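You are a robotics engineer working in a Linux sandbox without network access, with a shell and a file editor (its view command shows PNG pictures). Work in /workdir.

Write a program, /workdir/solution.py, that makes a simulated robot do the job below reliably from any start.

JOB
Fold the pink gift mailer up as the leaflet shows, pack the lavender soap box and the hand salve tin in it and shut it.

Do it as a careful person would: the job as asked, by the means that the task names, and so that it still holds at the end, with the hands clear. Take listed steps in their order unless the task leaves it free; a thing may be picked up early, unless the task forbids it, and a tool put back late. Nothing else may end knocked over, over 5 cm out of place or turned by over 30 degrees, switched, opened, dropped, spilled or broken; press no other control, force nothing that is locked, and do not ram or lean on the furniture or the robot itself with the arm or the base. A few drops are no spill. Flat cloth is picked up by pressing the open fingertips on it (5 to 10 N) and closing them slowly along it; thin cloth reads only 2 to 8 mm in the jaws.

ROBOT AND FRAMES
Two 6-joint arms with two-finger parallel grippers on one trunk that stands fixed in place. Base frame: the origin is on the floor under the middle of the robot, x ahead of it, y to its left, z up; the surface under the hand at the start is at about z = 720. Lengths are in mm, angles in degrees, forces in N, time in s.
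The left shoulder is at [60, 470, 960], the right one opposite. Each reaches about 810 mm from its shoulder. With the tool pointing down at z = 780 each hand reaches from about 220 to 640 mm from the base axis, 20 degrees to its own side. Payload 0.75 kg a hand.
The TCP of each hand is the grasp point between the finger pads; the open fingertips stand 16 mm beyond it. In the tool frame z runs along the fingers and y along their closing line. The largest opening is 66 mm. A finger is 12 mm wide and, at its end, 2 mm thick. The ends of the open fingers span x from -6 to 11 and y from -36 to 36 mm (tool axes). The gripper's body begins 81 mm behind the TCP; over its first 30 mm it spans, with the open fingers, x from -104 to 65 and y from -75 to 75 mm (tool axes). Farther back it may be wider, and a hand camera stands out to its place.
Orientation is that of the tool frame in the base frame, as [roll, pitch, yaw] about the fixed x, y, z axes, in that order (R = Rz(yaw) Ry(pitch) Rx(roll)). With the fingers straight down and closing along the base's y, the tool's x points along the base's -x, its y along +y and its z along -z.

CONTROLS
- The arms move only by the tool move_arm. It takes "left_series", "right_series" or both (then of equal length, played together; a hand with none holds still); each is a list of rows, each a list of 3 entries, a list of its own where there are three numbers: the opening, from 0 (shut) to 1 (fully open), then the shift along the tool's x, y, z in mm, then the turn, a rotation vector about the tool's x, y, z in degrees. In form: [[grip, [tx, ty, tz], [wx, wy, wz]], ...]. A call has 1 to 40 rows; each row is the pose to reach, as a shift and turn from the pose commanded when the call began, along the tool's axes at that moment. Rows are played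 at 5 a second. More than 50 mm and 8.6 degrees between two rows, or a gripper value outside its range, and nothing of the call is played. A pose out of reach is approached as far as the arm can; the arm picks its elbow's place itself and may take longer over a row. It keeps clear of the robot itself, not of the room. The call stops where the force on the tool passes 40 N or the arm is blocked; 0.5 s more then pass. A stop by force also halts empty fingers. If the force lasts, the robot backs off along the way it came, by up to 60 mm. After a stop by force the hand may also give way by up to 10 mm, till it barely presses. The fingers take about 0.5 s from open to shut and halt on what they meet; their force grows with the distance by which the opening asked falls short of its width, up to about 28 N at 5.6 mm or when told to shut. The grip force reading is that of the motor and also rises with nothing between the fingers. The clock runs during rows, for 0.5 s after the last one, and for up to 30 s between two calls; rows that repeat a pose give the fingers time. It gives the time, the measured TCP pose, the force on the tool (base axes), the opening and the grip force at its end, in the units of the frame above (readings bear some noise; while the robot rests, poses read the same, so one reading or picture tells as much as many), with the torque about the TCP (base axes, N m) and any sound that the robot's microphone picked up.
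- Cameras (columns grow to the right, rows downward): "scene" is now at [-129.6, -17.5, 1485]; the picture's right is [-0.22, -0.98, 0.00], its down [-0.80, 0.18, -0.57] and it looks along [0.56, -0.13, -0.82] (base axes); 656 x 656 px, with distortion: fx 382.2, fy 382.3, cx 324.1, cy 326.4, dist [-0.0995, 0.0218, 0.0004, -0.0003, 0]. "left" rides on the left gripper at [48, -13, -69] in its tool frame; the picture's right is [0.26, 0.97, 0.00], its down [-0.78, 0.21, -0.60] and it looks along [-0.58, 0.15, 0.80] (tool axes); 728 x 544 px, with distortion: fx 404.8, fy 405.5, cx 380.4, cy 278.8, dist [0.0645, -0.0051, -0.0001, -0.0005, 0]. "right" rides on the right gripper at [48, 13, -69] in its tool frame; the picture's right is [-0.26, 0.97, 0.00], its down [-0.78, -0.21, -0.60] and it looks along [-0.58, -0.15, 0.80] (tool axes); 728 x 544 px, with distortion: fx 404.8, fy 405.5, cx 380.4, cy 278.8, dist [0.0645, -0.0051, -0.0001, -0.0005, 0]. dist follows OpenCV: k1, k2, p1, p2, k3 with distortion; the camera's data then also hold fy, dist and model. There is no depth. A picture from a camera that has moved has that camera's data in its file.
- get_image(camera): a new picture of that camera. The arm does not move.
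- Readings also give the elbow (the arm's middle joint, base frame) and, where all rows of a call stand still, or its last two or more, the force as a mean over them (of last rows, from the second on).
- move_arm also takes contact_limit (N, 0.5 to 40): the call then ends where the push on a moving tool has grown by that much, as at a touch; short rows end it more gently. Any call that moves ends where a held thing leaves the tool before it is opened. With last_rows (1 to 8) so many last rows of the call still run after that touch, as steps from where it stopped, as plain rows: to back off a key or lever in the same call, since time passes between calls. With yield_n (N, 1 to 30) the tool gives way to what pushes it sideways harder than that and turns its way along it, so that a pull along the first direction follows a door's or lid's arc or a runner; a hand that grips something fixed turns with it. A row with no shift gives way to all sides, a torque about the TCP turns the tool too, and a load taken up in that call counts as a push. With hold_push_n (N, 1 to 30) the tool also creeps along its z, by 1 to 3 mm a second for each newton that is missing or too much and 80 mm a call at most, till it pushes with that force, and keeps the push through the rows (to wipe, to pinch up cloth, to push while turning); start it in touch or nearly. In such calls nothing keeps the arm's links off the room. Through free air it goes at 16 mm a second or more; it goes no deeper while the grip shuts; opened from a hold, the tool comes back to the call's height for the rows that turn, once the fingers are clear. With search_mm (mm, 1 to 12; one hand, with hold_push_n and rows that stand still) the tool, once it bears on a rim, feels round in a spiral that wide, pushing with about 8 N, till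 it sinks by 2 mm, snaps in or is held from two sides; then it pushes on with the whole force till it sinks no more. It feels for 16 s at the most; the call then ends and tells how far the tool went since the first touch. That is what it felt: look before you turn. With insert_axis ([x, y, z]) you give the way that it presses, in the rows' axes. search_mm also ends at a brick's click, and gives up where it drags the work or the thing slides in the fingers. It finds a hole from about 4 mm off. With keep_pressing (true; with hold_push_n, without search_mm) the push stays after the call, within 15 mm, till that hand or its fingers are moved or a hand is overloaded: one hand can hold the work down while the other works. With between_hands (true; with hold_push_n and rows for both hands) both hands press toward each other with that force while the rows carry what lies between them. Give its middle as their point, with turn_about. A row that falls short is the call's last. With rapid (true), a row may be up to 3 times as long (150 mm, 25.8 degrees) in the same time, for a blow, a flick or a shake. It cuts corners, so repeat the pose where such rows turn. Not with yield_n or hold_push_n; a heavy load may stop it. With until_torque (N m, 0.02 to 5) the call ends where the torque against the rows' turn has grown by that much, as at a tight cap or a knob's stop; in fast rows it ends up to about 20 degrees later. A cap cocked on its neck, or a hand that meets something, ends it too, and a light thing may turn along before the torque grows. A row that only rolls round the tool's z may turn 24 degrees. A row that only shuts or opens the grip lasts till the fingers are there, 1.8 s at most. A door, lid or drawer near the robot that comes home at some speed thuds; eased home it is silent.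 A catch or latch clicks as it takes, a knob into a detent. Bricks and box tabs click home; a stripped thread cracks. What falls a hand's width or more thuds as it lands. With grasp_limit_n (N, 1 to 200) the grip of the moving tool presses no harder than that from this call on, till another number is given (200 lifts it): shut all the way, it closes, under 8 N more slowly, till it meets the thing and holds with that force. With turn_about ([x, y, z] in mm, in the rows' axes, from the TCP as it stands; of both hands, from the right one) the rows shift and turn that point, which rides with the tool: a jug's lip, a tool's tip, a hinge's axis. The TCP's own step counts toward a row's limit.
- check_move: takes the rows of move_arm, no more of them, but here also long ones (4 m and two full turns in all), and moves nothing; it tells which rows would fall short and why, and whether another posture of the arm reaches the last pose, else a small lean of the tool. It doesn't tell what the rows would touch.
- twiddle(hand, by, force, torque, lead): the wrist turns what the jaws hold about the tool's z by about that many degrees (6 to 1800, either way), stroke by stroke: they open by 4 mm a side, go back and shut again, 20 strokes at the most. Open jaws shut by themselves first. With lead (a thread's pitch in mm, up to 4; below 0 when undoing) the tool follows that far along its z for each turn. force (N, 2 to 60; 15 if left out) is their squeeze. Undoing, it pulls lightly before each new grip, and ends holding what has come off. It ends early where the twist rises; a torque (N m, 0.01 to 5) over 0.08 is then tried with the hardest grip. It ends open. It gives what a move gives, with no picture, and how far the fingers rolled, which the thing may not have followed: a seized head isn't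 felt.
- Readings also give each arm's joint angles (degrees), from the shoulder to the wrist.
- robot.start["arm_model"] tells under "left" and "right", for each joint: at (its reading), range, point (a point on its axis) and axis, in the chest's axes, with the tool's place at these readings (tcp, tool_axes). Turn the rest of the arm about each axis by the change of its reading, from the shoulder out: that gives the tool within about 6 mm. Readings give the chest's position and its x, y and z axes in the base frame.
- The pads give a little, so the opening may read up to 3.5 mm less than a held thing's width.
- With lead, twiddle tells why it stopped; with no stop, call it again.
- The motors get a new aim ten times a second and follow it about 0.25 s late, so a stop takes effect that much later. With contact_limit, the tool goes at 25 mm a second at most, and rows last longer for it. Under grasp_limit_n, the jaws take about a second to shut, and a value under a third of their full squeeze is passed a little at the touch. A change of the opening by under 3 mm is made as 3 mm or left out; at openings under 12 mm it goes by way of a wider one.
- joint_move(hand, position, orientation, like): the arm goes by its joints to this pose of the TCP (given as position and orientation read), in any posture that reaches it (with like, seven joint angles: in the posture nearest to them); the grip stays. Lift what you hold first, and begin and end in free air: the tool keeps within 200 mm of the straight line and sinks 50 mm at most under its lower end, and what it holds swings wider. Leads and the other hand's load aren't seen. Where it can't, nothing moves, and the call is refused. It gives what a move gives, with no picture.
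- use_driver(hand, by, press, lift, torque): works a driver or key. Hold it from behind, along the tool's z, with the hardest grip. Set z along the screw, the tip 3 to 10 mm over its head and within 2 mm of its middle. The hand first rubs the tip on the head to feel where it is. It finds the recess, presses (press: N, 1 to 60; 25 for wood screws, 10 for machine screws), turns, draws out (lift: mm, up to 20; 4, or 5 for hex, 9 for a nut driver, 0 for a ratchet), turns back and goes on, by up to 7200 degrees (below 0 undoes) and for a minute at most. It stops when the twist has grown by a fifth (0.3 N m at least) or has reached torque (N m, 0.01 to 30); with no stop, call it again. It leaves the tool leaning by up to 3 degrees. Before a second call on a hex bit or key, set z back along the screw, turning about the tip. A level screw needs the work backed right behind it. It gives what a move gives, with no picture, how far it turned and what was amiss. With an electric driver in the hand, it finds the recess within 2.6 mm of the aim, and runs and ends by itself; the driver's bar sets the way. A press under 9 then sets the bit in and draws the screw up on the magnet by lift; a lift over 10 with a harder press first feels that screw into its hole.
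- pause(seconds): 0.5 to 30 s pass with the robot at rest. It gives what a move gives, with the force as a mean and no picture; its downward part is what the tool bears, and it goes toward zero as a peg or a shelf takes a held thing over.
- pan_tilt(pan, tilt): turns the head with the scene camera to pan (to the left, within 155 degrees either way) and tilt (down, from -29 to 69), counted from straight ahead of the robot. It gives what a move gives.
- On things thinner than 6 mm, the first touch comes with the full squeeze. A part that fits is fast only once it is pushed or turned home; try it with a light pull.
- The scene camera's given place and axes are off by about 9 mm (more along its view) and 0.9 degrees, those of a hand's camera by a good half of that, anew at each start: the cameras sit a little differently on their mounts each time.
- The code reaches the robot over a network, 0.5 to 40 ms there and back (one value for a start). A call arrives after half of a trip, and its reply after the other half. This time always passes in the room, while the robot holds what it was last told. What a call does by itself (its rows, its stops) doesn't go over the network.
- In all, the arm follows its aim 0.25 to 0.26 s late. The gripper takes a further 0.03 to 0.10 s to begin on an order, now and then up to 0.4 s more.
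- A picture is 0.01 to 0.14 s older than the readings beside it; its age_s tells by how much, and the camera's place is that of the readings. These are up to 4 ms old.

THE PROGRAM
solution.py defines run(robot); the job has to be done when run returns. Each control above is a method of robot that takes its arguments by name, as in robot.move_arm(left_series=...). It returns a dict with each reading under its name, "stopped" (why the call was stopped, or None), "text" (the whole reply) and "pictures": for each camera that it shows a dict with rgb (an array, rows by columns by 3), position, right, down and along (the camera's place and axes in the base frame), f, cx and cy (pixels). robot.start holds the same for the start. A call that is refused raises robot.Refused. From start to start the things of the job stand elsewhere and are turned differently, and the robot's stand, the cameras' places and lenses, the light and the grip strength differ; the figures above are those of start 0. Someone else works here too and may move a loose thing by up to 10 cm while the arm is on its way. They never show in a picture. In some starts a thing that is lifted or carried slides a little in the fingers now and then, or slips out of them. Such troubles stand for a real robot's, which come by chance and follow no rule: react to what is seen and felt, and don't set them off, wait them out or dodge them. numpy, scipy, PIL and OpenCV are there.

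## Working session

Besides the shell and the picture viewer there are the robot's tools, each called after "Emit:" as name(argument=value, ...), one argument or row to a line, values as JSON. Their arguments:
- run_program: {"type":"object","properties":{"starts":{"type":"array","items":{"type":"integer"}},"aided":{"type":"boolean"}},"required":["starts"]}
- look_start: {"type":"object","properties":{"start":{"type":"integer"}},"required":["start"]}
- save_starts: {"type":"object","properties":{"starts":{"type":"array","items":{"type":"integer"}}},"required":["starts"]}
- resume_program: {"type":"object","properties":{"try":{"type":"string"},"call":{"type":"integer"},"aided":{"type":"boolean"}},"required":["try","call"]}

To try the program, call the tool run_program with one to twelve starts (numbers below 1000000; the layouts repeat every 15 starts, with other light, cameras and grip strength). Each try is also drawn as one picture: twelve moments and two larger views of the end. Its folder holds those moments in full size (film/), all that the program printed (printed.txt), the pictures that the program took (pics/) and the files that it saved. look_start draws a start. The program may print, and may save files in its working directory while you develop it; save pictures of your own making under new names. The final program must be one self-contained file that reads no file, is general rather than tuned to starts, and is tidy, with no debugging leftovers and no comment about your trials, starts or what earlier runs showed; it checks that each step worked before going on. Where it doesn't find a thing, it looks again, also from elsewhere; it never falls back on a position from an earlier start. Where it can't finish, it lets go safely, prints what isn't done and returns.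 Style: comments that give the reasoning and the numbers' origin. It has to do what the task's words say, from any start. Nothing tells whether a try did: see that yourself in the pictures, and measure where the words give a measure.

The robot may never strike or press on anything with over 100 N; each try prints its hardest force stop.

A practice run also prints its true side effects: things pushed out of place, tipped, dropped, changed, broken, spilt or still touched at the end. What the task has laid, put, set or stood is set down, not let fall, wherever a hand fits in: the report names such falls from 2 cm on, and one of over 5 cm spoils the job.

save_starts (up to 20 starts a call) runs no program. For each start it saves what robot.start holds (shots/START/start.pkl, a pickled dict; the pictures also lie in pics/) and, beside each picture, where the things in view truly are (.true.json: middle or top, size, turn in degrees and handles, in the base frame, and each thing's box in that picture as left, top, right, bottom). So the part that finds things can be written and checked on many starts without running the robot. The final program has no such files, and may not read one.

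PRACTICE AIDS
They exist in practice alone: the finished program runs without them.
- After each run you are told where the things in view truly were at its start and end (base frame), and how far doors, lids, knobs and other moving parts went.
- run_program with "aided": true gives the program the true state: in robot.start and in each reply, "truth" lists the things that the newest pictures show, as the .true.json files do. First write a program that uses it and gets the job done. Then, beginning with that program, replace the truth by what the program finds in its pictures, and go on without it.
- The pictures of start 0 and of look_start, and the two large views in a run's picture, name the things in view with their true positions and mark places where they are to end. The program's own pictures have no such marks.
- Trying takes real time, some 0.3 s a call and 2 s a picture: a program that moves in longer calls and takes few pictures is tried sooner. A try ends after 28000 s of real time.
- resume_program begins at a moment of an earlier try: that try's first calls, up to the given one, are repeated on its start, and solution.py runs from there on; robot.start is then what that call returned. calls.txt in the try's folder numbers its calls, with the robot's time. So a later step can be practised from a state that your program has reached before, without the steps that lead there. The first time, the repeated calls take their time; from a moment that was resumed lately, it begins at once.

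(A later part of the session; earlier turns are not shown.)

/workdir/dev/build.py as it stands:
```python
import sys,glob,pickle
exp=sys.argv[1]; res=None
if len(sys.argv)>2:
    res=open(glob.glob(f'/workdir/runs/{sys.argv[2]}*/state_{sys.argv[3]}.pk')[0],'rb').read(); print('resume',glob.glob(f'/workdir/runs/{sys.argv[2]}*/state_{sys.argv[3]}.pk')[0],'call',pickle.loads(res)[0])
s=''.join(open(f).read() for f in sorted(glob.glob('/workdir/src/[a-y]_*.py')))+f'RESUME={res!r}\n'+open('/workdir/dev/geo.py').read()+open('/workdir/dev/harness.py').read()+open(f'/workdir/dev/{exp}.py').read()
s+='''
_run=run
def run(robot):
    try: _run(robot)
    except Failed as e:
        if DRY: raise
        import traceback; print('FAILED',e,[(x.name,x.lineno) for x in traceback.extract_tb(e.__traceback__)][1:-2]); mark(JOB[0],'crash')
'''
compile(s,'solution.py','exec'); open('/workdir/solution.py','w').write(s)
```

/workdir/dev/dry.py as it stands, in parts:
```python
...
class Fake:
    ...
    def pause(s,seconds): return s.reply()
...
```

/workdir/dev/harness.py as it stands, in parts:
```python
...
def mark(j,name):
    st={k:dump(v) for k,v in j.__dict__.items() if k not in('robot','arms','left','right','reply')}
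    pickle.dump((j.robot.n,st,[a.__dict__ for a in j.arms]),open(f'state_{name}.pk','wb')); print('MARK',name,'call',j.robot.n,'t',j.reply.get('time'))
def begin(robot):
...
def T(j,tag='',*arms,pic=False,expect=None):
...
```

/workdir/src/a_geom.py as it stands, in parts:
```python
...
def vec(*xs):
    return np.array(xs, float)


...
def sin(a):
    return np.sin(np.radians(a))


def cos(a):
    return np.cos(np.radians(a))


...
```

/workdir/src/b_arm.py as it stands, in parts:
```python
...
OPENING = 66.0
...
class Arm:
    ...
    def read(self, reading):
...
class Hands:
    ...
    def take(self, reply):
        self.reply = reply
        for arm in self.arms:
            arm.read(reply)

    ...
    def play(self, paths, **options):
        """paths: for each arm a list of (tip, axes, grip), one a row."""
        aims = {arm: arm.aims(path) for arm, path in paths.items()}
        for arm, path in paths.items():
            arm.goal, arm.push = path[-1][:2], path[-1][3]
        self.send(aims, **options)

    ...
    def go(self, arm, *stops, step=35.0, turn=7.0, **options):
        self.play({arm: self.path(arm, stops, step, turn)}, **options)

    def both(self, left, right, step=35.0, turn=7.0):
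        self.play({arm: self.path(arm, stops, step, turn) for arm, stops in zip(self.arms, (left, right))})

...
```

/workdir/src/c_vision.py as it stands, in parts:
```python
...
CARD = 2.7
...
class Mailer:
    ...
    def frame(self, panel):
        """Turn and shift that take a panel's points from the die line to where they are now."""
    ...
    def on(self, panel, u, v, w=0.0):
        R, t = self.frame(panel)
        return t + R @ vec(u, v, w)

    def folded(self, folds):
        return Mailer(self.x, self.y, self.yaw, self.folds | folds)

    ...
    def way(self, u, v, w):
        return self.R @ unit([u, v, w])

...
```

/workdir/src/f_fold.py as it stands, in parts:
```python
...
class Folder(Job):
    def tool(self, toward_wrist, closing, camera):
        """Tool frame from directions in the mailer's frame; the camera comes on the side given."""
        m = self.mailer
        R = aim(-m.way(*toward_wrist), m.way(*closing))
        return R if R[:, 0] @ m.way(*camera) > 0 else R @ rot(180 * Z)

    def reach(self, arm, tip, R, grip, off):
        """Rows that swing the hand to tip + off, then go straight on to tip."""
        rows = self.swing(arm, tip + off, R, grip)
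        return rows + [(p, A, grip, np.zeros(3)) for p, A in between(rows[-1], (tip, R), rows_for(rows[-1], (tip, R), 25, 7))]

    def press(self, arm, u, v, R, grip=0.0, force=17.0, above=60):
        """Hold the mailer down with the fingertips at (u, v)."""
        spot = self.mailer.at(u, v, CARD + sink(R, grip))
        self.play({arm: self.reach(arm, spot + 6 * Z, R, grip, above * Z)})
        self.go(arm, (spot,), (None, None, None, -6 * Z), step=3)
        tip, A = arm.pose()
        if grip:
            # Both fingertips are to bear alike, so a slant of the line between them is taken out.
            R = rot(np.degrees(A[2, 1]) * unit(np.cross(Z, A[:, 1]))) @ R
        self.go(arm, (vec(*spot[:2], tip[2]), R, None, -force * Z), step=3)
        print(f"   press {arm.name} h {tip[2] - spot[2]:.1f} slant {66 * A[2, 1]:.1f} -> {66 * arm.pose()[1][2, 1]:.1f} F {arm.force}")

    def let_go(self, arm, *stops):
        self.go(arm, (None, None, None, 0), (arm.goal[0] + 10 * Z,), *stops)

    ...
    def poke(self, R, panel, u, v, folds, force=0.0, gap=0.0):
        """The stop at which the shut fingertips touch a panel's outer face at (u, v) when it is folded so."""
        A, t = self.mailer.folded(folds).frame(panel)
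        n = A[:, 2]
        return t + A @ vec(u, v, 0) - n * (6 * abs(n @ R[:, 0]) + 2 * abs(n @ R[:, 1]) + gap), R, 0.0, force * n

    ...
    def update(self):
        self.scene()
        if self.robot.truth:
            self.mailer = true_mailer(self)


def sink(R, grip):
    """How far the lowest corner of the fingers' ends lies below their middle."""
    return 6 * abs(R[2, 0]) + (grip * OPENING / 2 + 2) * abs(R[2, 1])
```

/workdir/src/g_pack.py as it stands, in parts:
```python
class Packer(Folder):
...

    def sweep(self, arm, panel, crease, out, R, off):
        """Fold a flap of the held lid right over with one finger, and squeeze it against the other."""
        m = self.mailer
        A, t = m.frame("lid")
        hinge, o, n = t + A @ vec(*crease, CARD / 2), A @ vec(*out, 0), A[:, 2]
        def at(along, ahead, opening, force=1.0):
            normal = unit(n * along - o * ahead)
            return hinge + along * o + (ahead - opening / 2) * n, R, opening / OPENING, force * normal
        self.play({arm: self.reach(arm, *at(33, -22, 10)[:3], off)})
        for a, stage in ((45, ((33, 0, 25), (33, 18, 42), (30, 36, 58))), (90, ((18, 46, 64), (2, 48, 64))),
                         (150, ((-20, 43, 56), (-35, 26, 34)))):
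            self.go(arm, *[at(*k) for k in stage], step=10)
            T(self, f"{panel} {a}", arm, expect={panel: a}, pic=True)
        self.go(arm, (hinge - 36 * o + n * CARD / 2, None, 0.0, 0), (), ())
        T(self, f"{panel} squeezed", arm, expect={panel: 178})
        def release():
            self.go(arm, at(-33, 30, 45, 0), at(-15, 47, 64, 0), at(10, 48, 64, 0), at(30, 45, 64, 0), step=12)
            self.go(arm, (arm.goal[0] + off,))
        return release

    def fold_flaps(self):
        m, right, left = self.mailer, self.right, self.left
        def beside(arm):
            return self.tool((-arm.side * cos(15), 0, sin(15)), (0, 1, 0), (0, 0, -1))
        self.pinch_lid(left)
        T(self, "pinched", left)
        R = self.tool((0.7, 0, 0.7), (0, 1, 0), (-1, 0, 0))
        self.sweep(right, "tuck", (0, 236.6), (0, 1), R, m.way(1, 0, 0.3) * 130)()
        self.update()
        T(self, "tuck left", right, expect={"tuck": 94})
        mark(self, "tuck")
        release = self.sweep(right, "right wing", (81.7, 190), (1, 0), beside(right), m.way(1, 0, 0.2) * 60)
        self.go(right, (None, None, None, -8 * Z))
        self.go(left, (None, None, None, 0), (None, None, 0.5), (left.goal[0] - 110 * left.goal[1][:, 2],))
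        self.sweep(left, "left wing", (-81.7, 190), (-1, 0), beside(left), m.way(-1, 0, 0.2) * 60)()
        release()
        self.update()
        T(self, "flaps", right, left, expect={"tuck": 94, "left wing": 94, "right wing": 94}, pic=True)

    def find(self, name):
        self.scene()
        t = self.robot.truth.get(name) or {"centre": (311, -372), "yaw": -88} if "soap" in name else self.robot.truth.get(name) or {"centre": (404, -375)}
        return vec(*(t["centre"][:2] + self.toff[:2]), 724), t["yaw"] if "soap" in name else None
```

Emit:
resume_program(
  try="runs/053_start5",
  call=201,
  aided=true,
)

```text
start 5: the program ran to its end; ended at 528 s after 47 calls; force stops 0; side effects: none; picture: runs/055_start5/film.png
truly, at the start (base frame, mm): pink gift mailer middle [302.0, -43.0, 721.0], turned -125.0 degrees; lavender soap box middle [311.0, -372.0, 733.0], turned -88.0 degrees; pink gift mailer inside top [306.0, -45.0, 723.0], turned -125.0 degrees; hand salve tin middle [404.0, -375.0, 732.0], turned -92.0 degrees; pink gift mailer left outer wall middle [374.0, 59.0, 721.0], turned to -0.0 degrees (shut 90.0, open 0.0); pink gift mailer back wall middle [376.0, -95.0, 721.0], turned to -0.0 degrees (shut 90.0, open 0.0); pink gift mailer left back ear middle [442.0, 1.0, 721.0], turned to 0.0 degrees (shut 90.0, open 0.0); pink gift mailer left wall top middle [394.0, 88.0, 721.0], turned to 0.0 degrees (shut 90.0, open 0.0); pink gift mailer front wall middle [229.0, 9.0, 721.0], turned to 0.0 degrees (shut 90.0, open 0.0); pink gift mailer left front ear middle [296.0, 103.0, 721.0], turned to -0.0 degrees (shut 90.0, open 0.0); pink gift mailer left inner wall middle [414.0, 116.0, 721.0], turned to 0.0 degrees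 (shut 90.0, open 0.0); pink gift mailer left lid wing middle [510.0, -61.0, 721.0], turned to 0.0 degrees (shut 90.0, open 0.0); pink gift mailer lid middle [449.0, -146.0, 721.0], turned to -0.0 degrees (shut 90.0, open 0.0); pink gift mailer right outer wall middle [230.0, -145.0, 721.0], turned to -0.0 degrees (shut 90.0, open 0.0); pink gift mailer right back ear middle [308.0, -189.0, 721.0], turned to 0.0 degrees (shut 90.0, open 0.0); outer shower door middle [168.0, -645.0, 944.0], slid to 0.0 (shut 0.0, open 580.0)
truly, at the end (base frame, mm): pink gift mailer middle [410.0, 22.0, 721.0], turned -89.0 degrees; lavender soap box middle [404.0, 58.0, 732.0], turned -2.0 degrees; pink gift mailer inside top [414.0, 22.0, 723.0], turned -89.0 degrees; hand salve tin middle [402.0, -7.0, 731.0], turned -2.0 degrees; pink gift mailer left lid wing middle [446.0, 107.0, 843.0], turned to 84.1 degrees (shut 90.0, open 0.0); pink gift mailer right lid wing middle [448.0, -54.0, 843.0], turned to 103.5 degrees (shut 90.0, open 0.0); pink gift mailer left wall top middle [409.0, 112.0, 784.0], turned to 92.5 degrees (shut 90.0, open 0.0); pink gift mailer right wall top middle [411.0, -68.0, 784.0], turned to 92.7 degrees (shut 90.0, open 0.0); pink gift mailer right outer wall middle [411.0, -71.0, 753.0], turned to 89.6 degrees (shut 90.0, open 0.0); pink gift mailer left outer wall middle [409.0, 116.0, 753.0], turned to 89.6 degrees (shut 90.0, open 0.0); pink gift mailer right inner wall middle [411.0, -64.0, 753.0], turned to 86.7 degrees (shut 90.0, open 0.0); pink gift mailer left inner wall middle [409.0, 109.0, 753.0], turned to 86.9 degrees (shut 90.0, open 0.0); pink gift mailer tuck flap middle [443.0, 23.0, 898.0], turned to 92.2 degrees (shut 90.0, open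 0.0); pink gift mailer lid middle [470.0, 23.0, 842.0], turned to -0.4 degrees (shut 90.0, open 0.0); pink gift mailer back wall middle [469.0, 23.0, 753.0], turned to 89.7 degrees (shut 90.0, open 0.0); pink gift mailer front wall middle [351.0, 22.0, 753.0], turned to 90.4 degrees (shut 90.0, open 0.0)
truly, parts that move: pink gift mailer left outer wall turns from 90 (shut) to 0 (open) degrees: -0 at the start, -0 to 89.6 on the way, 89.6 at the end; pink gift mailer back wall turns from 90 (shut) to 0 (open) degrees: -0 at the start, -0 to 91.2 on the way, 89.7 at the end; pink gift mailer left back ear turns from 90 (shut) to 0 (open) degrees: 0 at the start, 0 to 0 on the way, 0 at the end; pink gift mailer left wall top turns from 90 (shut) to 0 (open) degrees: 0 at the start, 0 to 92.6 on the way, 92.5 at the end; pink gift mailer front wall turns from 90 (shut) to 0 (open) degrees: 0 at the start, 0 to 90.4 on the way, 90.4 at the end; pink gift mailer left front ear turns from 90 (shut) to 0 (open) degrees: -0 at the start, -0 to -0 on the way, -0 at the end; pink gift mailer left inner wall turns from 90 (shut) to 0 (open) degrees: 0 at the start, 0 to 86.9 on the way, 86.9 at the end; pink gift mailer left lid wing turns from 90 (shut) to 0 (open) degrees: 0 at the start, -2.8 to 172 on the way, 84.1 at the end
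7.0, 49.0, 732.0], 'size': [75.0, 50.0, 19.0], 'yaw': 1.0, 'tilt': 0, 'foot_top_z': [723.0, 742.0], 'n': 212}
[214] at: | off [0. 0.] 0.0 | r miss [-0 -3 -3] F [ 0 -2 3] w 66
[215] gripped: | off [0. 0.] 0.0 | r miss [-0 -1 -4] F [-0 -1 2] w 48
[216] over: | off [0. 0.] 0.0 | r miss [-0 -3 -6] F [ 4 -3 1] w 48
[218] down: | off [-0.6 -0. ] -0.1 | r miss [-2 0 0] F [ 5 -4 9] w 48 f+/floor:0 f-/floor:-0 d405/lid:-2 f-/right top:0 f-/right inner:0
[220] packed: | off [-1.8 1. ] -0.1 | r miss [-2 2 -6] F [-2 2 -2] w 55
{'name': 'lavender soap box', 'centre': [400.0, 58.0, 732.0], 'size': [75.0, 50.0, 19.0], 'yaw': -2.0, 'tilt': 0, 'foot_top_z': [723.0, 742.0], 'n': 221} {'name': 'hand salve tin', 'centre': [398.0, -7.0, 731.0], 'size': [49.0, 49.0, 17.0], 'yaw': -2.0, 'tilt': 0, 'foot_top_z': [723.0, 740.0], 'n': 221}
MARK packed call 221 t 465.9
[223] pinched: lW=1 | off [0.4 0. ] 0.0 | l miss [ 0 0 -1] F [-1 -2 9] w 2 f+/lid:-0 f-/lid:-1 f+/left wing:1 f-/left wing:1
[225] tuck 45: B=91 lid=6 tuck=29 lW=-2 | off [1. 1.2] -2.6 | r miss [ 7 11 -6] F [-4 10 0] w 57 f-/tuck:-0
[226] tuck 90: tuck=56 | off [1. 1.2] -2.6 | r miss [ 5 14 11] F [ 3 3 11] w 64 f-/tuck:0
[227] tuck 150: lid=-1 tuck=151 lW=-0 | off [2.2 0.4] -1.1 | r miss [-5 -0 -0] F [ 3 -5 3] w 34 f-/tuck:1 d405/right wing:0
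[228] tuck squeezed: tuck=172 lW=-2 | off [3.2 1.4] 0.0 | r miss [-4 -3 -1] F [ 7 -6 5] w 7 f+/lid:-0 f-/tuck:-1 d405/right wing:1
[231] tuck left: tuck=92 | off [0. 0.] 0.0 | r miss [-2 1 -6] F [-2 4 -1] w 64
MARK tuck call 231 t 492.8
[233] right wing 45: rW=42 lW=1 | off [-2. -3.4] -2.3 | r miss [ 2 3 -3] F [-0 5 -2] w 57 f+/right wing:0
[234] right wing 90: rW=94 | off [-2. -3.4] -2.3 | r miss [-3 1 -4] F [ 4 -3 3] w 64 f+/right wing:0
[235] right wing 150: rW=149 lW=-0 | off [-0.6 -1. ] -0.5 | r miss [ 2 3 -5] F [ 4 -4 2] w 35 f+/right wing:1
[236] right wing squeezed: B=90 rW=172 | off [-0.8 -0.2] -0.2 | r miss [ 0 -0 -5] F [ 7 -6 4] w 7 f-/lid:-0 f+/right wing:-0
[240] left wing 45: lW=51 | off [-1. -1.] 0.8 | l miss [-3 3 1] F [-0 6 -2] w 58
[241] left wing 90: lW=92 | off [-1. -1.] 0.8 | l miss [-1 2 1] F [-4 -3 2] w 64 f-/left wing:0
[242] left wing 150: lW=147 | off [-2. 1.6] -0.8 | l miss [-2 4 -0] F [-4 -4 2] w 34
[243] left wing squeezed: lW=172 | off [-2. 1.] -0.4 | l miss [-3 3 -0] F [-6 -5 4] w 7 f+/lid:1 f-/left wing:-1
[248] flaps: rW=104 lW=84 | off [0. 0.] 0.0 | r miss [-0 0 -4] F [-2 2 -3] w 64 | l miss [-1 -1 0] F [ 0 3 -2] w 64
MARK flaps call 248 t 528.5
```

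```bash
cd /workdir; python3 - <<'EOF'
s=open('src/g_pack.py').read()
a=s.index("    def find(self")
s=s[:a]+'''    def shut(self):
        arm, m = self.right, self.mailer
        def at(angle, gap=0.0, opening=None, force=1.0):
            """The back fingertip on the lid, the front one keeping the tuck in."""
            f = m.folded({"lid": angle, "tuck": 112})
            A = f.frame("lid")[0]
            R = self.tool((0.55, -0.12, 0.83), (0, 0.99, 0.14), (-1, 0, 0))
            ahead = R[:, 1] * np.sign(R[:, 1] @ m.way(0, -1, 0))
            back = f.on("lid", 0, 200, -gap - 3 * sin(angle))
            B, t = f.frame("tuck")
            if opening is None:
                opening = min(OPENING, (f.on("tuck", 0, 240) - back) @ B[:, 2] / (ahead @ B[:, 2])) if angle > 25 else OPENING
            return back + ahead * opening / 2, R, opening / OPENING, force * A[:, 2]
        self.play({arm: self.reach(arm, *at(0, 12)[:3], 55 * Z)})
        T(self, "behind", arm, expect={"lid": 0}, pic=True)
        for stage in ((10, 20, 30), (40, 48), (55, 62), (68, 74)):
            self.go(arm, *[at(a) for a in stage], step=6)
            T(self, f"lid {stage[-1]}", arm, expect={"lid": stage[-1], "tuck": 112}, pic=True)
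        self.go(arm, at(80, 0, 56), at(88, 0, 56), step=6)
        T(self, "lid 88", arm, expect={"lid": 88, "tuck": 90}, pic=True)
        mark(self, "lid88")
        for f in (4, 8):
            self.go(arm, at(90, 0, 56, f), ())
            T(self, f"press {f}", arm, expect={"lid": 90, "tuck": 90})
        self.let_go(arm, (arm.goal[0] + 60 * Z,))
        T(self, "free", arm)

'''+s[a:]
open('src/g_pack.py','w').write(s)
EOF
cat > dev/e26.py <<'EOF'
def run(robot):
    j=begin(robot)
    j.both([(j.left.goal[0]+vec(-30,100,40),)],[(j.right.goal[0]+vec(-30,-80,90),)])
    for k in range(2):
        j.robot.pause(seconds=10); j.update(); print({k:j.mailer.folds[k] for k in('tuck','left wing','right wing','lid')})
    j.shut(); j.go(j.right,(j.right.goal[0]+vec(0,-150,40),))
    for k in range(2):
        j.robot.pause(seconds=5); j.update(); print({k:j.mailer.folds[k] for k in('tuck','left wing','right wing','lid')})
    mark(j,'shut')
EOF
python3 dev/build.py e26 055 flaps && python3 dev/dry.py
```

```text
resume /workdir/runs/055_start5/state_flaps.pk call 248
{'tuck': 92.2, 'left wing': 84.1, 'right wing': 103.5, 'lid': -0.4}
{'tuck': 92.2, 'left wing': 84.1, 'right wing': 103.5, 'lid': -0.4}
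[254] behind: | r q [ 46 41 71 25 41 116]
[255] lid 30: | r q [ 50 36 81 26 34 116] f+/lid:1 f-/tuck:-0
[256] lid 48: | r q [ 51 36 85 28 31 115] f+/lid:1 f-/tuck:-1
[257] lid 62: | r q [ 52 37 87 29 28 114] f+/lid:1 f-/tuck:-0
[258] lid 74: | r q [ 53 38 89 31 26 112] f+/lid:1 f-/lid:1 f-/tuck:0
[259] lid 88: | r q [ 54 39 91 35 22 109] f+/lid:1
MARK lid88 call 259 t 18.3
[260] press 4: | r q [ 54 39 91 35 22 108] f+/lid:1
[261] press 8: | r q [ 54 39 91 35 22 108] f+/lid:1
[262] free: | r q [ 54 32 90 27 29 118] f+/tuck:-3
{'tuck': 92.2, 'left wing': 84.1, 'right wing': 103.5, 'lid': -0.4}
{'tuck': 92.2, 'left wing': 84.1, 'right wing': 103.5, 'lid': -0.4}
MARK shut call 267 t 22.9
dry ok, time 23
```

Emit:
resume_program(
  try="runs/055_start5",
  call=248,
  aided=true,
)

```text
start 5: the program ran to its end; ended at 586 s after 19 calls; force stops 0; side effects: none; picture: runs/056_start5/film.png
truly, at the start (base frame, mm): pink gift mailer middle [302.0, -43.0, 721.0], turned -125.0 degrees; lavender soap box middle [311.0, -372.0, 733.0], turned -88.0 degrees; pink gift mailer inside top [306.0, -45.0, 723.0], turned -125.0 degrees; hand salve tin middle [404.0, -375.0, 732.0], turned -92.0 degrees; pink gift mailer left outer wall middle [374.0, 59.0, 721.0], turned to -0.0 degrees (shut 90.0, open 0.0); pink gift mailer back wall middle [376.0, -95.0, 721.0], turned to -0.0 degrees (shut 90.0, open 0.0); pink gift mailer left back ear middle [442.0, 1.0, 721.0], turned to 0.0 degrees (shut 90.0, open 0.0); pink gift mailer left wall top middle [394.0, 88.0, 721.0], turned to 0.0 degrees (shut 90.0, open 0.0); pink gift mailer front wall middle [229.0, 9.0, 721.0], turned to 0.0 degrees (shut 90.0, open 0.0); pink gift mailer left front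 ear middle [296.0, 103.0, 721.0], turned to -0.0 degrees (shut 90.0, open 0.0); pink gift mailer left inner wall middle [414.0, 116.0, 721.0], turned to 0.0 degrees (shut 90.0, open 0.0); pink gift mailer left lid wing middle [510.0, -61.0, 721.0], turned to 0.0 degrees (shut 90.0, open 0.0); pink gift mailer lid middle [449.0, -146.0, 721.0], turned to -0.0 degrees (shut 90.0, open 0.0); pink gift mailer right outer wall middle [230.0, -145.0, 721.0], turned to -0.0 degrees (shut 90.0, open 0.0); pink gift mailer right back ear middle [308.0, -189.0, 721.0], turned to 0.0 degrees (shut 90.0, open 0.0); outer shower door middle [168.0, -645.0, 944.0], slid to 0.0 (shut 0.0, open 580.0)
truly, at the end (base frame, mm): pink gift mailer middle [340.0, 18.0, 721.0], turned -88.0 degrees; lavender soap box middle [338.0, 55.0, 732.0], turned 0.0 degrees; pink gift mailer inside top [344.0, 18.0, 723.0], turned -88.0 degrees; hand salve tin middle [337.0, -11.0, 731.0], turned -1.0 degrees; pink gift mailer right lid wing middle [370.0, -60.0, 838.0], turned to 96.4 degrees (shut 90.0, open 0.0); pink gift mailer right wall top middle [344.0, -72.0, 784.0], turned to 92.5 degrees (shut 90.0, open 0.0); pink gift mailer right outer wall middle [344.0, -75.0, 753.0], turned to 89.6 degrees (shut 90.0, open 0.0); pink gift mailer right inner wall middle [344.0, -68.0, 753.0], turned to 86.9 degrees (shut 90.0, open 0.0); pink gift mailer tuck flap middle [353.0, 19.0, 892.0], turned to 92.3 degrees (shut 90.0, open 0.0); pink gift mailer right back ear middle [377.0, -71.0, 752.0], turned to 89.5 degrees (shut 90.0, open 0.0); pink gift mailer lid middle [390.0, 20.0, 841.0], turned to 9.4 degrees (shut 90.0, open 0.0); pink gift mailer back wall middle [399.0, 20.0, 753.0],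 turned to 90.1 degrees (shut 90.0, open 0.0); pink gift mailer front wall middle [282.0, 16.0, 753.0], turned to 90.4 degrees (shut 90.0, open 0.0); pink gift mailer left lid wing middle [364.0, 103.0, 838.0], turned to 84.6 degrees (shut 90.0, open 0.0); pink gift mailer left wall top middle [337.0, 108.0, 784.0], turned to 92.3 degrees (shut 90.0, open 0.0); pink gift mailer left outer wall middle [337.0, 112.0, 753.0], turned to 89.6 degrees (shut 90.0, open 0.0)
truly, parts that move: pink gift mailer left outer wall turns from 90 (shut) to 0 (open) degrees: -0 at the start, -0 to 89.6 on the way, 89.6 at the end; pink gift mailer back wall turns from 90 (shut) to 0 (open) degrees: -0 at the start, -0 to 91.2 on the way, 90.1 at the end; pink gift mailer left back ear turns from 90 (shut) to 0 (open) degrees: 0 at the start, 0 to 0 on the way, 0 at the end; pink gift mailer left wall top turns from 90 (shut) to 0 (open) degrees: 0 at the start, 0 to 92.6 on the way, 92.3 at the end; pink gift mailer front wall turns from 90 (shut) to 0 (open) degrees: 0 at the start, 0 to 90.4 on the way, 90.4 at the end; pink gift mailer left front ear turns from 90 (shut) to 0 (open) degrees: -0 at the start, -0 to -0 on the way, -0 at the end; pink gift mailer left inner wall turns from 90 (shut) to 0 (open) degrees: 0 at the start, 0 to 87 on the way, 87 at the end; pink gift mailer left lid wing turns from 90 (shut) to 0 (open) degrees: 0 at the start, -2.8 to 172 on the way, 84.6 at the end
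{'tuck': 92.2, 'left wing': 84.1, 'right wing': 103.5, 'lid': -0.4}
{'tuck': 92.2, 'left wing': 84.1, 'right wing': 103.5, 'lid': -0.4}
[254] behind: F=90 B=90 lid=-1 tuck=88 rO=90 rT=93 rI=87 lO=90 lT=92 lI=87 rW=103 lW=84 | off [-4.6 4.1] 2.4 | r miss [-0 -2 -7] F [-0 -0 1] w 64 f+/lid:-3 f+/tuck:-3
[255] lid 30: B=91 lid=4 | off [ -6.5 -33.1] -1.0 | r miss [-1 -3 -5] F [-3 4 -1] w 53 f+/lid:0 f+/tuck:1 f-/tuck:-3
[256] lid 48: lid=0 tuck=94 | off [ -7. -46.7] -0.5 | r miss [-3 5 8] F [-3 4 5] w 47 f+/lid:-3 f+/tuck:-3 f-/tuck:-5
[257] lid 62: tuck=96 | off [ -8.6 -47.7] -1.0 | r miss [-5 14 21] F [ 2 1 16] w 46 f+/lid:-3 f+/tuck:-3 f-/tuck:-6
[258] lid 74: lid=2 tuck=103 | off [ -8.4 -47.7] -1.0 | r miss [-5 20 27] F [ 1 2 24] w 45 f+/lid:-4 rail/lid:-2 f+/tuck:-4 f-/tuck:-6 rail/tuck:0 f-/right wing:-1
[259] lid 88: B=90 lid=24 tuck=114 | off [ -8.6 -46.7] -1.0 tilt 11 z 732.0 | r miss [-7 30 43] F [ 8 -0 31] w 58 rail/lid:-4 f-/tuck:-10 rail/tuck:-2 rail/right wing:0
MARK lid88 call 259 t 569.2
[260] press 4: lid=30 tuck=109 | off [ -7.8 -46.9] 0.1 tilt 15 z 737.0 | r miss [-7 31 44] F [ 6 1 29] w 58 rail/lid:-4 f-/tuck:-12 rail/tuck:-1 rail/right wing:1
[261] press 8: | off [ -7.8 -46.9] 0.1 tilt 15 z 737.0 | r miss [-7 31 44] F [ 7 -0 32] w 59 rail/lid:-4 f-/tuck:-12 rail/tuck:-1 rail/right wing:1
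[262] free: lid=9 tuck=98 | off [ -3.5 -70. ] -0.0 | r miss [-2 -1 -2] F [ 0 1 -2] w 56 f+/lid:1 f-/tuck:-4
{'tuck': 92.3, 'left wing': 84.6, 'right wing': 96.4, 'lid': 9.4}
{'tuck': 92.3, 'left wing': 84.6, 'right wing': 96.4, 'lid': 9.4}
MARK shut call 267 t 574.7
```

```bash
cd /workdir; python3 - <<'EOF'
s=open('src/g_pack.py').read()
a=s.index("    def shut(self"); b=s.index("    def find(self")
s=s[:a]+'''    def shut(self):
        arm, other, m = self.right, self.left, self.mailer
        self.press(other, -88, -35, self.tool((-sin(55), 0, cos(55)), (0, 1, 0), (1, 0, 1)), force=10, w=65.8)
        R = self.tool((0.55, 0, 0.83), (0, 1, 0), (-1, 0, 0))
        def at(angle, gap=0.0, force=1.0):
            f = m.folded({"lid": angle})
            n = f.frame("lid")[0][:, 2]
            return (f.on("lid", 0, np.interp(angle, (0, 90), (222, 204)), -gap - np.interp(angle, (0, 30, 90), (9, 4, 3))),
                    R, 0.0, force * n)
        self.play({arm: self.reach(arm, *at(0, 14)[:3], 55 * Z)})
        T(self, "behind", arm, other, expect={"lid": 0}, pic=True)
        for stage in ((0, 10, 20, 30), (40, 48), (55, 62), (68, 74)):
            self.go(arm, *[at(a) for a in stage], step=6)
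            T(self, f"lid {stage[-1]}", arm, other, expect={"lid": stage[-1], "tuck": 108}, pic=True)
        self.let_go(other, (other.goal[0] + m.way(-1, 0, 0.6) * 120,))
        self.go(arm, at(80), at(88), step=6)
        T(self, "lid 88", arm, expect={"lid": 88}, pic=True)
        mark(self, "lid88")
        for f in (4, 8):
            self.go(arm, at(90, 0, f), ())
            T(self, f"press {f}", arm, expect={"lid": 90})
        self.let_go(arm, (arm.goal[0] + 60 * Z,))
        T(self, "free", arm)

'''+s[b:]
s=s.replace('''def at(along, ahead, opening, force=1.0):
            normal''','''def at(along, ahead, opening, force=2.0):
            normal''')
s=s.replace("((33, 0, 25), (33, 18, 42), (30, 36, 58))","((36, 0, 25), (36, 18, 42), (32, 37, 58))").replace("*at(33, -22, 10)","*at(36, -22, 10)")
s=s.replace("def sweep(self, arm, panel, crease, out, R, off):","def sweep(self, arm, panel, crease, out, R, off, seconds):")
s=s.replace('''        T(self, f"{panel} squeezed"''','''        self.take(self.robot.pause(seconds=seconds))
        T(self, f"{panel} squeezed"''')
s=s.replace("* 130)()","* 130, 28)()").replace("m.way(1, 0, 0.2) * 60)","m.way(1, 0, 0.2) * 60, 0.5)").replace("m.way(-1, 0, 0.2) * 60)","m.way(-1, 0, 0.2) * 60, 8)")
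open('src/g_pack.py','w').write(s)
s=open('src/f_fold.py').read()
s=s.replace("force=17.0, above=60):","force=17.0, above=60, w=CARD):").replace("spot = self.mailer.at(u, v, CARD + sink(R, grip))","spot = self.mailer.at(u, v, w + sink(R, grip))")
open('src/f_fold.py','w').write(s)
EOF
cat > dev/e26.py <<'EOF'
def run(robot):
    j=begin(robot)
    j.fold_flaps(); mark(j,'flaps')
    j.both([(j.left.goal[0]+vec(-30,60,40),)],[(j.right.goal[0]+vec(0,-40,110),)])
    j.shut(); j.go(j.right,(j.right.goal[0]+vec(0,-150,40),))
    for k in range(2):
        j.robot.pause(seconds=5); j.update(); print({k:j.mailer.folds[k] for k in('tuck','left wing','right wing','lid')})
    mark(j,'shut')
EOF
python3 dev/build.py e26 055 packed && python3 dev/dry.py | tail -n 18
```

```text
resume /workdir/runs/055_start5/state_packed.pk call 221
[246] left wing squeezed: | l q [ 27 44 94 96 62 -138] f+/lid:-3 f-/lid:-0 f+/left wing:-1 f-/left wing:-1
[251] flaps: | r q [ 17 37 106 92 67 -143] | l q [ 11 36 108 86 72 -144]
MARK flaps call 251 t 58.7
   press left h 0.0 slant -0.0 -> 0.0 F [0. 0. 0.]
[256] behind: | r q [ 42 51 47 26 61 121] | l q [ 32 34 117 93 45 35] f+/left outer:1 f-/left outer:1 f+/left top:0 f-/left top:0
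[257] lid 30: | r q [ 46 40 71 29 48 118] f-/lid:-1 f-/tuck:-1 | l q [ 32 34 117 93 45 35] f+/left outer:1 f-/left outer:1 f+/left top:0 f-/left top:0
[258] lid 48: | r q [ 48 39 77 31 43 117] f-/lid:1 | l q [ 32 34 117 93 45 35] f+/left outer:1 f-/left outer:1 f+/left top:0 f-/left top:0
[259] lid 62: | r q [ 49 39 80 33 39 115] f-/lid:0 | l q [ 32 34 117 93 45 35] f+/left outer:1 f-/left outer:1 f+/left top:0 f-/left top:0
[260] lid 74: | r q [ 50 40 82 35 36 112] f-/lid:0 | l q [ 32 34 117 93 45 35] f+/left outer:1 f-/left outer:1 f+/left top:0 f-/left top:0
[262] lid 88: | r q [ 50 42 83 37 34 110] f+/lid:1 f-/lid:1
MARK lid88 call 262 t 88.0
[263] press 4: | r q [ 50 43 83 37 34 109] f+/lid:1 f-/lid:1
[264] press 8: | r q [ 50 43 83 37 34 109] f+/lid:1 f-/lid:1
[265] free: | r q [ 50 36 81 31 40 117] f+/tuck:-6
{'tuck': 94, 'left wing': 94, 'right wing': 94, 'lid': -0.2}
{'tuck': 94, 'left wing': 94, 'right wing': 94, 'lid': -0.2}
MARK shut call 270 t 92.60000000000001
dry ok, time 93
```

Emit:
resume_program(
  try="runs/055_start5",
  call=221,
  aided=true,
)

```text
start 5: the program ran to its end; ended at 615 s after 49 calls; force stops 0; side effects: none; picture: runs/057_start5/film.png
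truly, at the start (base frame, mm): pink gift mailer middle [302.0, -43.0, 721.0], turned -125.0 degrees; lavender soap box middle [311.0, -372.0, 733.0], turned -88.0 degrees; pink gift mailer inside top [306.0, -45.0, 723.0], turned -125.0 degrees; hand salve tin middle [404.0, -375.0, 732.0], turned -92.0 degrees; pink gift mailer left outer wall middle [374.0, 59.0, 721.0], turned to -0.0 degrees (shut 90.0, open 0.0); pink gift mailer back wall middle [376.0, -95.0, 721.0], turned to -0.0 degrees (shut 90.0, open 0.0); pink gift mailer left back ear middle [442.0, 1.0, 721.0], turned to 0.0 degrees (shut 90.0, open 0.0); pink gift mailer left wall top middle [394.0, 88.0, 721.0], turned to 0.0 degrees (shut 90.0, open 0.0); pink gift mailer front wall middle [229.0, 9.0, 721.0], turned to 0.0 degrees (shut 90.0, open 0.0); pink gift mailer left front ear middle [296.0, 103.0, 721.0], turned to -0.0 degrees (shut 90.0, open 0.0); pink gift mailer left inner wall middle [414.0, 116.0, 721.0], turned to 0.0 degrees (shut 90.0, open 0.0); pink gift mailer left lid wing middle [510.0, -61.0, 721.0], turned to 0.0 degrees (shut 90.0, open 0.0); pink gift mailer lid middle [449.0, -146.0, 721.0], turned to -0.0 degrees (shut 90.0, open 0.0); pink gift mailer right outer wall middle [230.0, -145.0, 721.0], turned to -0.0 degrees (shut 90.0, open 0.0); pink gift mailer right back ear middle [308.0, -189.0, 721.0], turned to 0.0 degrees (shut 90.0, open 0.0); outer shower door middle [168.0, -645.0, 944.0], slid to 0.0 (shut 0.0, open 580.0)
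truly, at the end (base frame, mm): pink gift mailer middle [372.0, 19.0, 721.0], turned -94.0 degrees; lavender soap box middle [364.0, 55.0, 732.0], turned -6.0 degrees; pink gift mailer inside top [376.0, 19.0, 723.0], turned -94.0 degrees; hand salve tin middle [367.0, -10.0, 731.0], turned -5.0 degrees; pink gift mailer right lid wing middle [372.0, -58.0, 818.0], turned to 103.2 degrees (shut 90.0, open 0.0); pink gift mailer right wall top middle [366.0, -71.0, 784.0], turned to 92.7 degrees (shut 90.0, open 0.0); pink gift mailer left lid wing middle [381.0, 95.0, 818.0], turned to 102.6 degrees (shut 90.0, open 0.0); pink gift mailer left wall top middle [377.0, 109.0, 784.0], turned to 92.5 degrees (shut 90.0, open 0.0); pink gift mailer left outer wall middle [377.0, 112.0, 753.0], turned to 89.6 degrees (shut 90.0, open 0.0); pink gift mailer right outer wall middle [366.0, -74.0, 753.0], turned to 89.6 degrees (shut 90.0, open 0.0); pink gift mailer left inner wall middle [377.0, 105.0, 753.0], turned to 86.8 degrees (shut 90.0, open 0.0); pink gift mailer right inner wall middle [366.0, -67.0, 753.0], turned to 86.7 degrees (shut 90.0, open 0.0); pink gift mailer lid middle [395.0, 18.0, 831.0], turned to 35.3 degrees (shut 90.0, open 0.0); pink gift mailer tuck flap middle [342.0, 21.0, 856.0], turned to 101.1 degrees (shut 90.0, open 0.0); pink gift mailer back wall middle [430.0, 15.0, 753.0], turned to 91.2 degrees (shut 90.0, open 0.0); pink gift mailer front wall middle [312.0, 23.0, 753.0], turned to 89.2 degrees (shut 90.0, open 0.0)
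truly, parts that move: pink gift mailer left outer wall turns from 90 (shut) to 0 (open) degrees: -0 at the start, -0 to 89.6 on the way, 89.6 at the end; pink gift mailer back wall turns from 90 (shut) to 0 (open) degrees: -0 at the start, -0 to 91.2 on the way, 91.2 at the end; pink gift mailer left back ear turns from 90 (shut) to 0 (open) degrees: 0 at the start, 0 to 0 on the way, 0 at the end; pink gift mailer left wall top turns from 90 (shut) to 0 (open) degrees: 0 at the start, 0 to 92.6 on the way, 92.5 at the end; pink gift mailer front wall turns from 90 (shut) to 0 (open) degrees: 0 at the start, 0 to 90.4 on the way, 89.2 at the end; pink gift mailer left front ear turns from 90 (shut) to 0 (open) degrees: -0 at the start, -0 to -0 on the way, -0 at the end; pink gift mailer left inner wall turns from 90 (shut) to 0 (open) degrees: 0 at the start, 0 to 86.8 on the way, 86.8 at the end; pink gift mailer left lid wing turns from 90 (shut) to 0 (open) degrees: 0 at the start, -2.7 to 172 on the way, 102.6 at the end
[-2.2 -4. ] -2.5 | r miss [-3 -3 -4] F [ 1 5 -2] w 57
[235] right wing 90: rW=98 | off [-2.2 -4. ] -2.5 | r miss [-7 -3 -4] F [ 4 -3 2] w 65 f+/right wing:0
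[236] right wing 150: rW=153 lW=1 | off [-0.4 -1.2] -0.4 | r miss [ 2 5 -4] F [ 3 -3 2] w 34 f+/right wing:0
[238] right wing squeezed: rW=172 | off [-0.2 -0.2] 0.3 | r miss [ 0 -0 -4] F [ 5 -6 4] w 7 f-/lid:-0 f+/right wing:-1
[242] left wing 45: lW=58 | off [-0.4 0. ] 0.5 | l miss [ 2 -1 0] F [ 1 5 -2] w 58
[243] left wing 90: lW=95 | off [-0.4 0. ] 0.5 | l miss [ 3 -2 1] F [-3 -4 3] w 64 f-/left wing:0
[244] left wing 150: lW=149 | off [-0.8 1.2] -0.3 | l miss [-2 6 0] F [-4 -4 1] w 34 f-/left wing:-0
[246] left wing squeezed: lW=172 | off [-1. 1.8] -0.3 | l miss [-2 3 0] F [-4 -4 3] w 7 f+/lid:1 f-/left wing:-1
[251] flaps: rW=104 lW=103 | off [0. 0.] 0.0 | r miss [-1 0 -4] F [-1 3 -2] w 64 | l miss [-1 -1 1] F [ 1 2 -3] w 64
MARK flaps call 251 t 566.8
   press left h -0.5 slant -0.3 -> -0.5 F [-0.1 -0.4 12.1]
[256] behind: | off [0. 0.] 0.0 | r miss [-2 -2 -6] F [-0 1 1] w 0 | l miss [ 0 2 -0] F [ 0 -0 11] w 0 f+/left outer:1 f-/left outer:1 f+/left top:-0 f-/left top:-0
[257] lid 30: B=91 lid=27 | off [ 1. -1.8] -1.1 | r miss [-2 0 -2] F [-4 5 1] w 0 f-/lid:-1 f-/tuck:-1 | l miss [ 1 2 -0] F [ 0 -1 11] w 0 f+/left outer:1 f-/left outer:1 f+/left top:-0 f-/left top:-0
[258] lid 48: lid=45 | off [ 1. -1.8] -1.1 | r miss [-2 -0 -1] F [-3 4 2] w 0 f+/lid:1 f-/lid:-0 | l miss [ 1 2 -0] F [ 0 0 11] w 0 f+/left outer:1 f-/left outer:1 f+/left top:-0 f-/left top:-0
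[259] lid 62: lid=60 | off [ 1. -1.8] -1.1 | r miss [-0 1 -3] F [1 1 5] w 0 f+/lid:1 f-/lid:0 | l miss [ 1 2 -0] F [ 1 -1 12] w 0 f+/left outer:1 f-/left outer:1 f+/left top:-0 f-/left top:-0
[260] lid 74: F=89 tuck=102 | off [ 1. -1.8] -1.1 | r miss [-3 9 13] F [ 2 1 14] w 0 f-/lid:-0 | l miss [ 1 2 -0] F [ 0 -1 10] w 0 f+/left outer:1 f-/left outer:1 f+/left top:-0 f-/left top:-0
[262] lid 88: F=88 tuck=101 | off [ 0.7 -3. ] -1.3 | r miss [-5 20 27] F [ 0 4 17] w 0 f+/lid:0 f-/lid:-0
MARK lid88 call 262 t 598.6
[263] press 4: | off [ 0.7 -3. ] -1.3 | r miss [-6 22 29] F [-0 6 20] w 0 f+/lid:1 f-/lid:-1
[264] press 8: | off [ 0.7 -3. ] -1.3 | r miss [-5 23 29] F [-0 7 22] w 0 f+/lid:1 f-/lid:-1
[265] free: F=89 lid=35 | off [ 2.3 -41.3] -5.2 | r miss [-2 -0 -2] F [ 0 0 -2] w 0
{'tuck': 101.1, 'left wing': 102.6, 'right wing': 103.2, 'lid': 35.3}
{'tuck': 101.1, 'left wing': 102.6, 'right wing': 103.2, 'lid': 35.3}
MARK shut call 270 t 603.6
```

```bash
cd /workdir; head -9 runs/057_start5/printed.txt | cut -c1-220
```

```text
[223] pinched: F=90 B=90 rO=90 rT=93 rI=86 lO=90 lT=93 lI=87 rW=1 | off [ 0.6 -0.6] 0.1 | l miss [ 0 -0 -1] F [-0 -1 9] w 2 f+/lid:0 f-/lid:-1 f-/left wing:0
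[225] tuck 45: B=91 lid=5 tuck=35 lW=-2 | off [1. 2.] -2.3 | r miss [ 4 7 -5] F [-3 8 2] w 57 f-/tuck:-0
[226] tuck 90: lid=6 tuck=82 lW=-3 | off [1.2 2. ] -2.3 | r miss [-1 3 2] F [0 1 7] w 64 f-/tuck:1
[227] tuck 150: lid=-1 tuck=153 lW=2 | off [1.8 2. ] -1.0 | r miss [-2 2 -1] F [ 1 -5 4] w 34
[229] tuck squeezed: B=90 tuck=172 lW=-0 | off [2.6 3.2] 0.4 | r miss [-3 0 -3] F [ 4 -3 4] w 7 f+/lid:-1 f-/tuck:-1
[232] tuck left: tuck=104 | off [0. 0.] 0.0 | r miss [-2 1 -6] F [-2 4 -1] w 65
MARK tuck call 232 t 521.5
[234] right wing 45: rW=50 lW=2 | off [-2.2 -4. ] -2.5 | r miss [-3 -3 -4] F [ 1 5 -2] w 57
[235] right wing 90: rW=98 | off [-2.2 -4. ] -2.5 | r miss [-7 -3 -4] F [ 4 -3 2] w 65 f+/right wing:0
```

```bash
cd /workdir; python3 - <<'EOF'
s=open('src/g_pack.py').read()
a=s.index("    def shut(self"); b=s.index("    def find(self")
s=s[:a]+'''    def shut(self):
        arm, other, m = self.right, self.left, self.mailer
        self.press(other, -88, -35, self.tool((-sin(55), 0, cos(55)), (0, 1, 0), (1, 0, 1)), force=10, w=65.8)
        R = self.tool((0.55, 0, 0.83), (0, 1, 0), (-1, 0, 0))
        A = self.tool((-0.75, -0.55, 0.35), (-0.55, 0.75, 0), (0, 0, -1))
        def lid(angle, gap=0.0, force=1.0):
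            f = m.folded({"lid": angle})
            n = f.frame("lid")[0][:, 2]
            return (f.on("lid", 15, np.interp(angle, (0, 90), (222, 208)), -gap - np.interp(angle, (0, 30, 90), (9, 4, 3))),
                    R, 0.0, force * n)
        def tuck(angle, fold, force, gap=0.0):
            return self.poke(A, "tuck", -25, 262, {"lid": angle, "tuck": fold}, force, gap)
        self.play({arm: self.reach(arm, *lid(0, 14)[:3], 55 * Z)})
        self.go(arm, *[lid(a) for a in (0, 10, 20, 30, 40, 48, 54)], step=6)
        T(self, "lid 54", arm, other, expect={"lid": 54, "tuck": 104}, pic=True)
        self.let_go(other, (m.at(-115, -80, 100),), tuck(54, 104, 0, 35))
        T(self, "before", arm, other, expect={"lid": 54, "tuck": 104}, pic=True)
        self.go(other, tuck(54, 104, 0, 4), tuck(54, 120, 1), step=6)
        T(self, "pushed", arm, other, expect={"lid": 54, "tuck": 120}, pic=True)
        self.both([tuck(a, fold, 1) for a, fold in ((58, 120), (62, 118), (66, 114), (69, 110))],
                  [lid(a) for a in (58, 62, 66, 69)], step=10)
        T(self, "in", arm, other, expect={"lid": 69, "tuck": 110}, pic=True)
        self.go(other, tuck(69, 104, 0, 15), (m.at(-150, -110, 130),))
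        self.go(arm, lid(76), lid(82), lid(88), step=6)
        T(self, "lid 88", arm, expect={"lid": 88}, pic=True)
        mark(self, "lid88")
        for f in (4, 8):
            self.go(arm, lid(90, 0, f), ())
            T(self, f"press {f}", arm, expect={"lid": 90})
        self.take(self.robot.pause(seconds=10))
        self.let_go(arm, (arm.goal[0] + 60 * Z,))
        T(self, "free", arm)

'''+s[b:]
open('src/g_pack.py','w').write(s)
EOF
sed -i "s/    j.fold_flaps(); mark(j,'flaps')//" dev/e26.py
python3 dev/build.py e26 057 flaps && python3 dev/dry.py
```

```text
resume /workdir/runs/057_start5/state_flaps.pk call 251
   press left h 0.0 slant 0.0 -> 0.0 F [0. 0. 0.]
[257] lid 54: | r q [ 47 38 80 33 42 112] f-/lid:0 | l q [ 32 34 117 95 45 35] f+/left outer:1 f-/left outer:1 f+/left top:0 f-/left top:0
FAILED the left hand cannot reach [332.  78. 835.] [('run', 1220), ('run', 1213), ('shut', 1062), ('let_go', 664), ('go', 290)]
near [  54.9   18.4  129.5  169.9   18.  -109. ] solve [  55.    18.5  130.  -179.7   20.2 -120.2]
```

```bash
cd /workdir; for o in "(-0.85, -0.42, 0.32), (-0.42, 0.85, 0), (0, 0, -1)" "(-0.85, -0.42, 0.32), (-0.42, 0.85, 0), (0, 0, 1)" "(-0.8, -0.35, 0.48), (-0.35, 0.8, 0), (0, 0, 1)"; do sed -i -E "s/^(        A = self.tool\().*\)$/\1$o)/" src/g_pack.py; python3 dev/build.py e26 057 flaps >/dev/null && python3 dev/dry.py | sed -n 3,12p; echo; done
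```

```text
FAILED the left hand cannot reach [333.  44. 844.] [('run', 1220), ('run', 1213), ('shut', 1062), ('let_go', 664), ('go', 290)]
near [  55.3   27.8  130.5  167.2   48.4 -171.3] solve [  53.8   28.4  130.4  169.4   50.5 -176. ]

[258] before: | r q [ 47 38 80 33 42 112] f-/lid:0 | l q [ 55 30 130 166 51 3]
[259] pushed: | r q [ 47 38 80 33 42 112] f-/lid:0 | l q [ 49 35 124 159 51 6] f-/tuck:0
[260] in: | r q [ 48 38 84 36 38 109] f+/lid:1 f-/lid:0 | l q [ 51 39 125 162 55 3] f-/lid:0 f-/tuck:-0
  DRY deck left [310. 137. 838.]
  DRY deck left [299. 168. 850.]
[262] lid 88: | r q [ 48 41 85 39 35 105] f+/lid:1 f-/lid:0
MARK lid88 call 262 t 32.50000000000001
[263] press 4: | r q [ 48 41 85 39 35 105] f+/lid:0 f-/lid:0
[264] press 8: | r q [ 48 41 85 39 35 105] f+/lid:0 f-/lid:0
[266] free: | r q [ 48 35 84 33 41 112]

[258] before: | r q [ 47 38 80 33 42 112] f-/lid:0 | l q [ 54 24 127 157 34 9]
[259] pushed: | r q [ 47 38 80 33 42 112] f-/lid:0 | l q [ 48 30 122 148 34 14] f-/lid:-0 f-/tuck:-0
[260] in: | r q [ 48 38 84 36 38 109] f+/lid:1 f-/lid:0 | l q [ 50 34 123 154 39 9] f-/lid:-2 f-/tuck:-2
[262] lid 88: | r q [ 48 41 85 39 35 105] f+/lid:1 f-/lid:0
MARK lid88 call 262 t 32.10000000000001
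[263] press 4: | r q [ 48 41 85 39 35 105] f+/lid:0 f-/lid:0
[264] press 8: | r q [ 48 41 85 39 35 105] f+/lid:0 f-/lid:0
[266] free: | r q [ 48 35 84 33 41 112]
{'tuck': 104.3, 'left wing': 102.7, 'right wing': 103.6, 'lid': -0.4}
{'tuck': 104.3, 'left wing': 102.7, 'right wing': 103.6, 'lid': -0.4}
```

```bash
cd /workdir; sed -i 's/(m.at(-150, -110, 130),))/(m.at(-150, -80, 140),))/' src/g_pack.py; for o in "(-0.85, -0.37, 0.37), (0, 0, 1), (0, -1, 0)"; do sed -i -E "s/^(        A = self.tool\().*\)$/\1$o)/" src/g_pack.py; python3 dev/build.py e26 057 flaps >/dev/null && python3 dev/dry.py | sed -n 3,12p; echo; done
```

```text
[258] before: | r q [ 47 38 80 33 42 112] f-/lid:0 | l q [ 53 27 129 159 45 -84]
[259] pushed: | r q [ 47 38 80 33 42 112] f-/lid:0 | l q [ 48 33 123 152 46 -81] f+/tuck:1 f-/tuck:1
[260] in: | r q [ 48 38 84 36 38 109] f+/lid:1 f-/lid:0 | l q [ 50 37 124 156 50 -84] f-/lid:0 f+/tuck:1 f-/tuck:0
[262] lid 88: | r q [ 48 41 85 39 35 105] f+/lid:1 f-/lid:0
MARK lid88 call 262 t 33.7
[263] press 4: | r q [ 48 41 85 39 35 105] f+/lid:0 f-/lid:0
[264] press 8: | r q [ 48 41 85 39 35 105] f+/lid:0 f-/lid:0
[266] free: | r q [ 48 35 84 33 41 112]
{'tuck': 104.3, 'left wing': 102.7, 'right wing': 103.6, 'lid': -0.4}
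{'tuck': 104.3, 'left wing': 102.7, 'right wing': 103.6, 'lid': -0.4}
```

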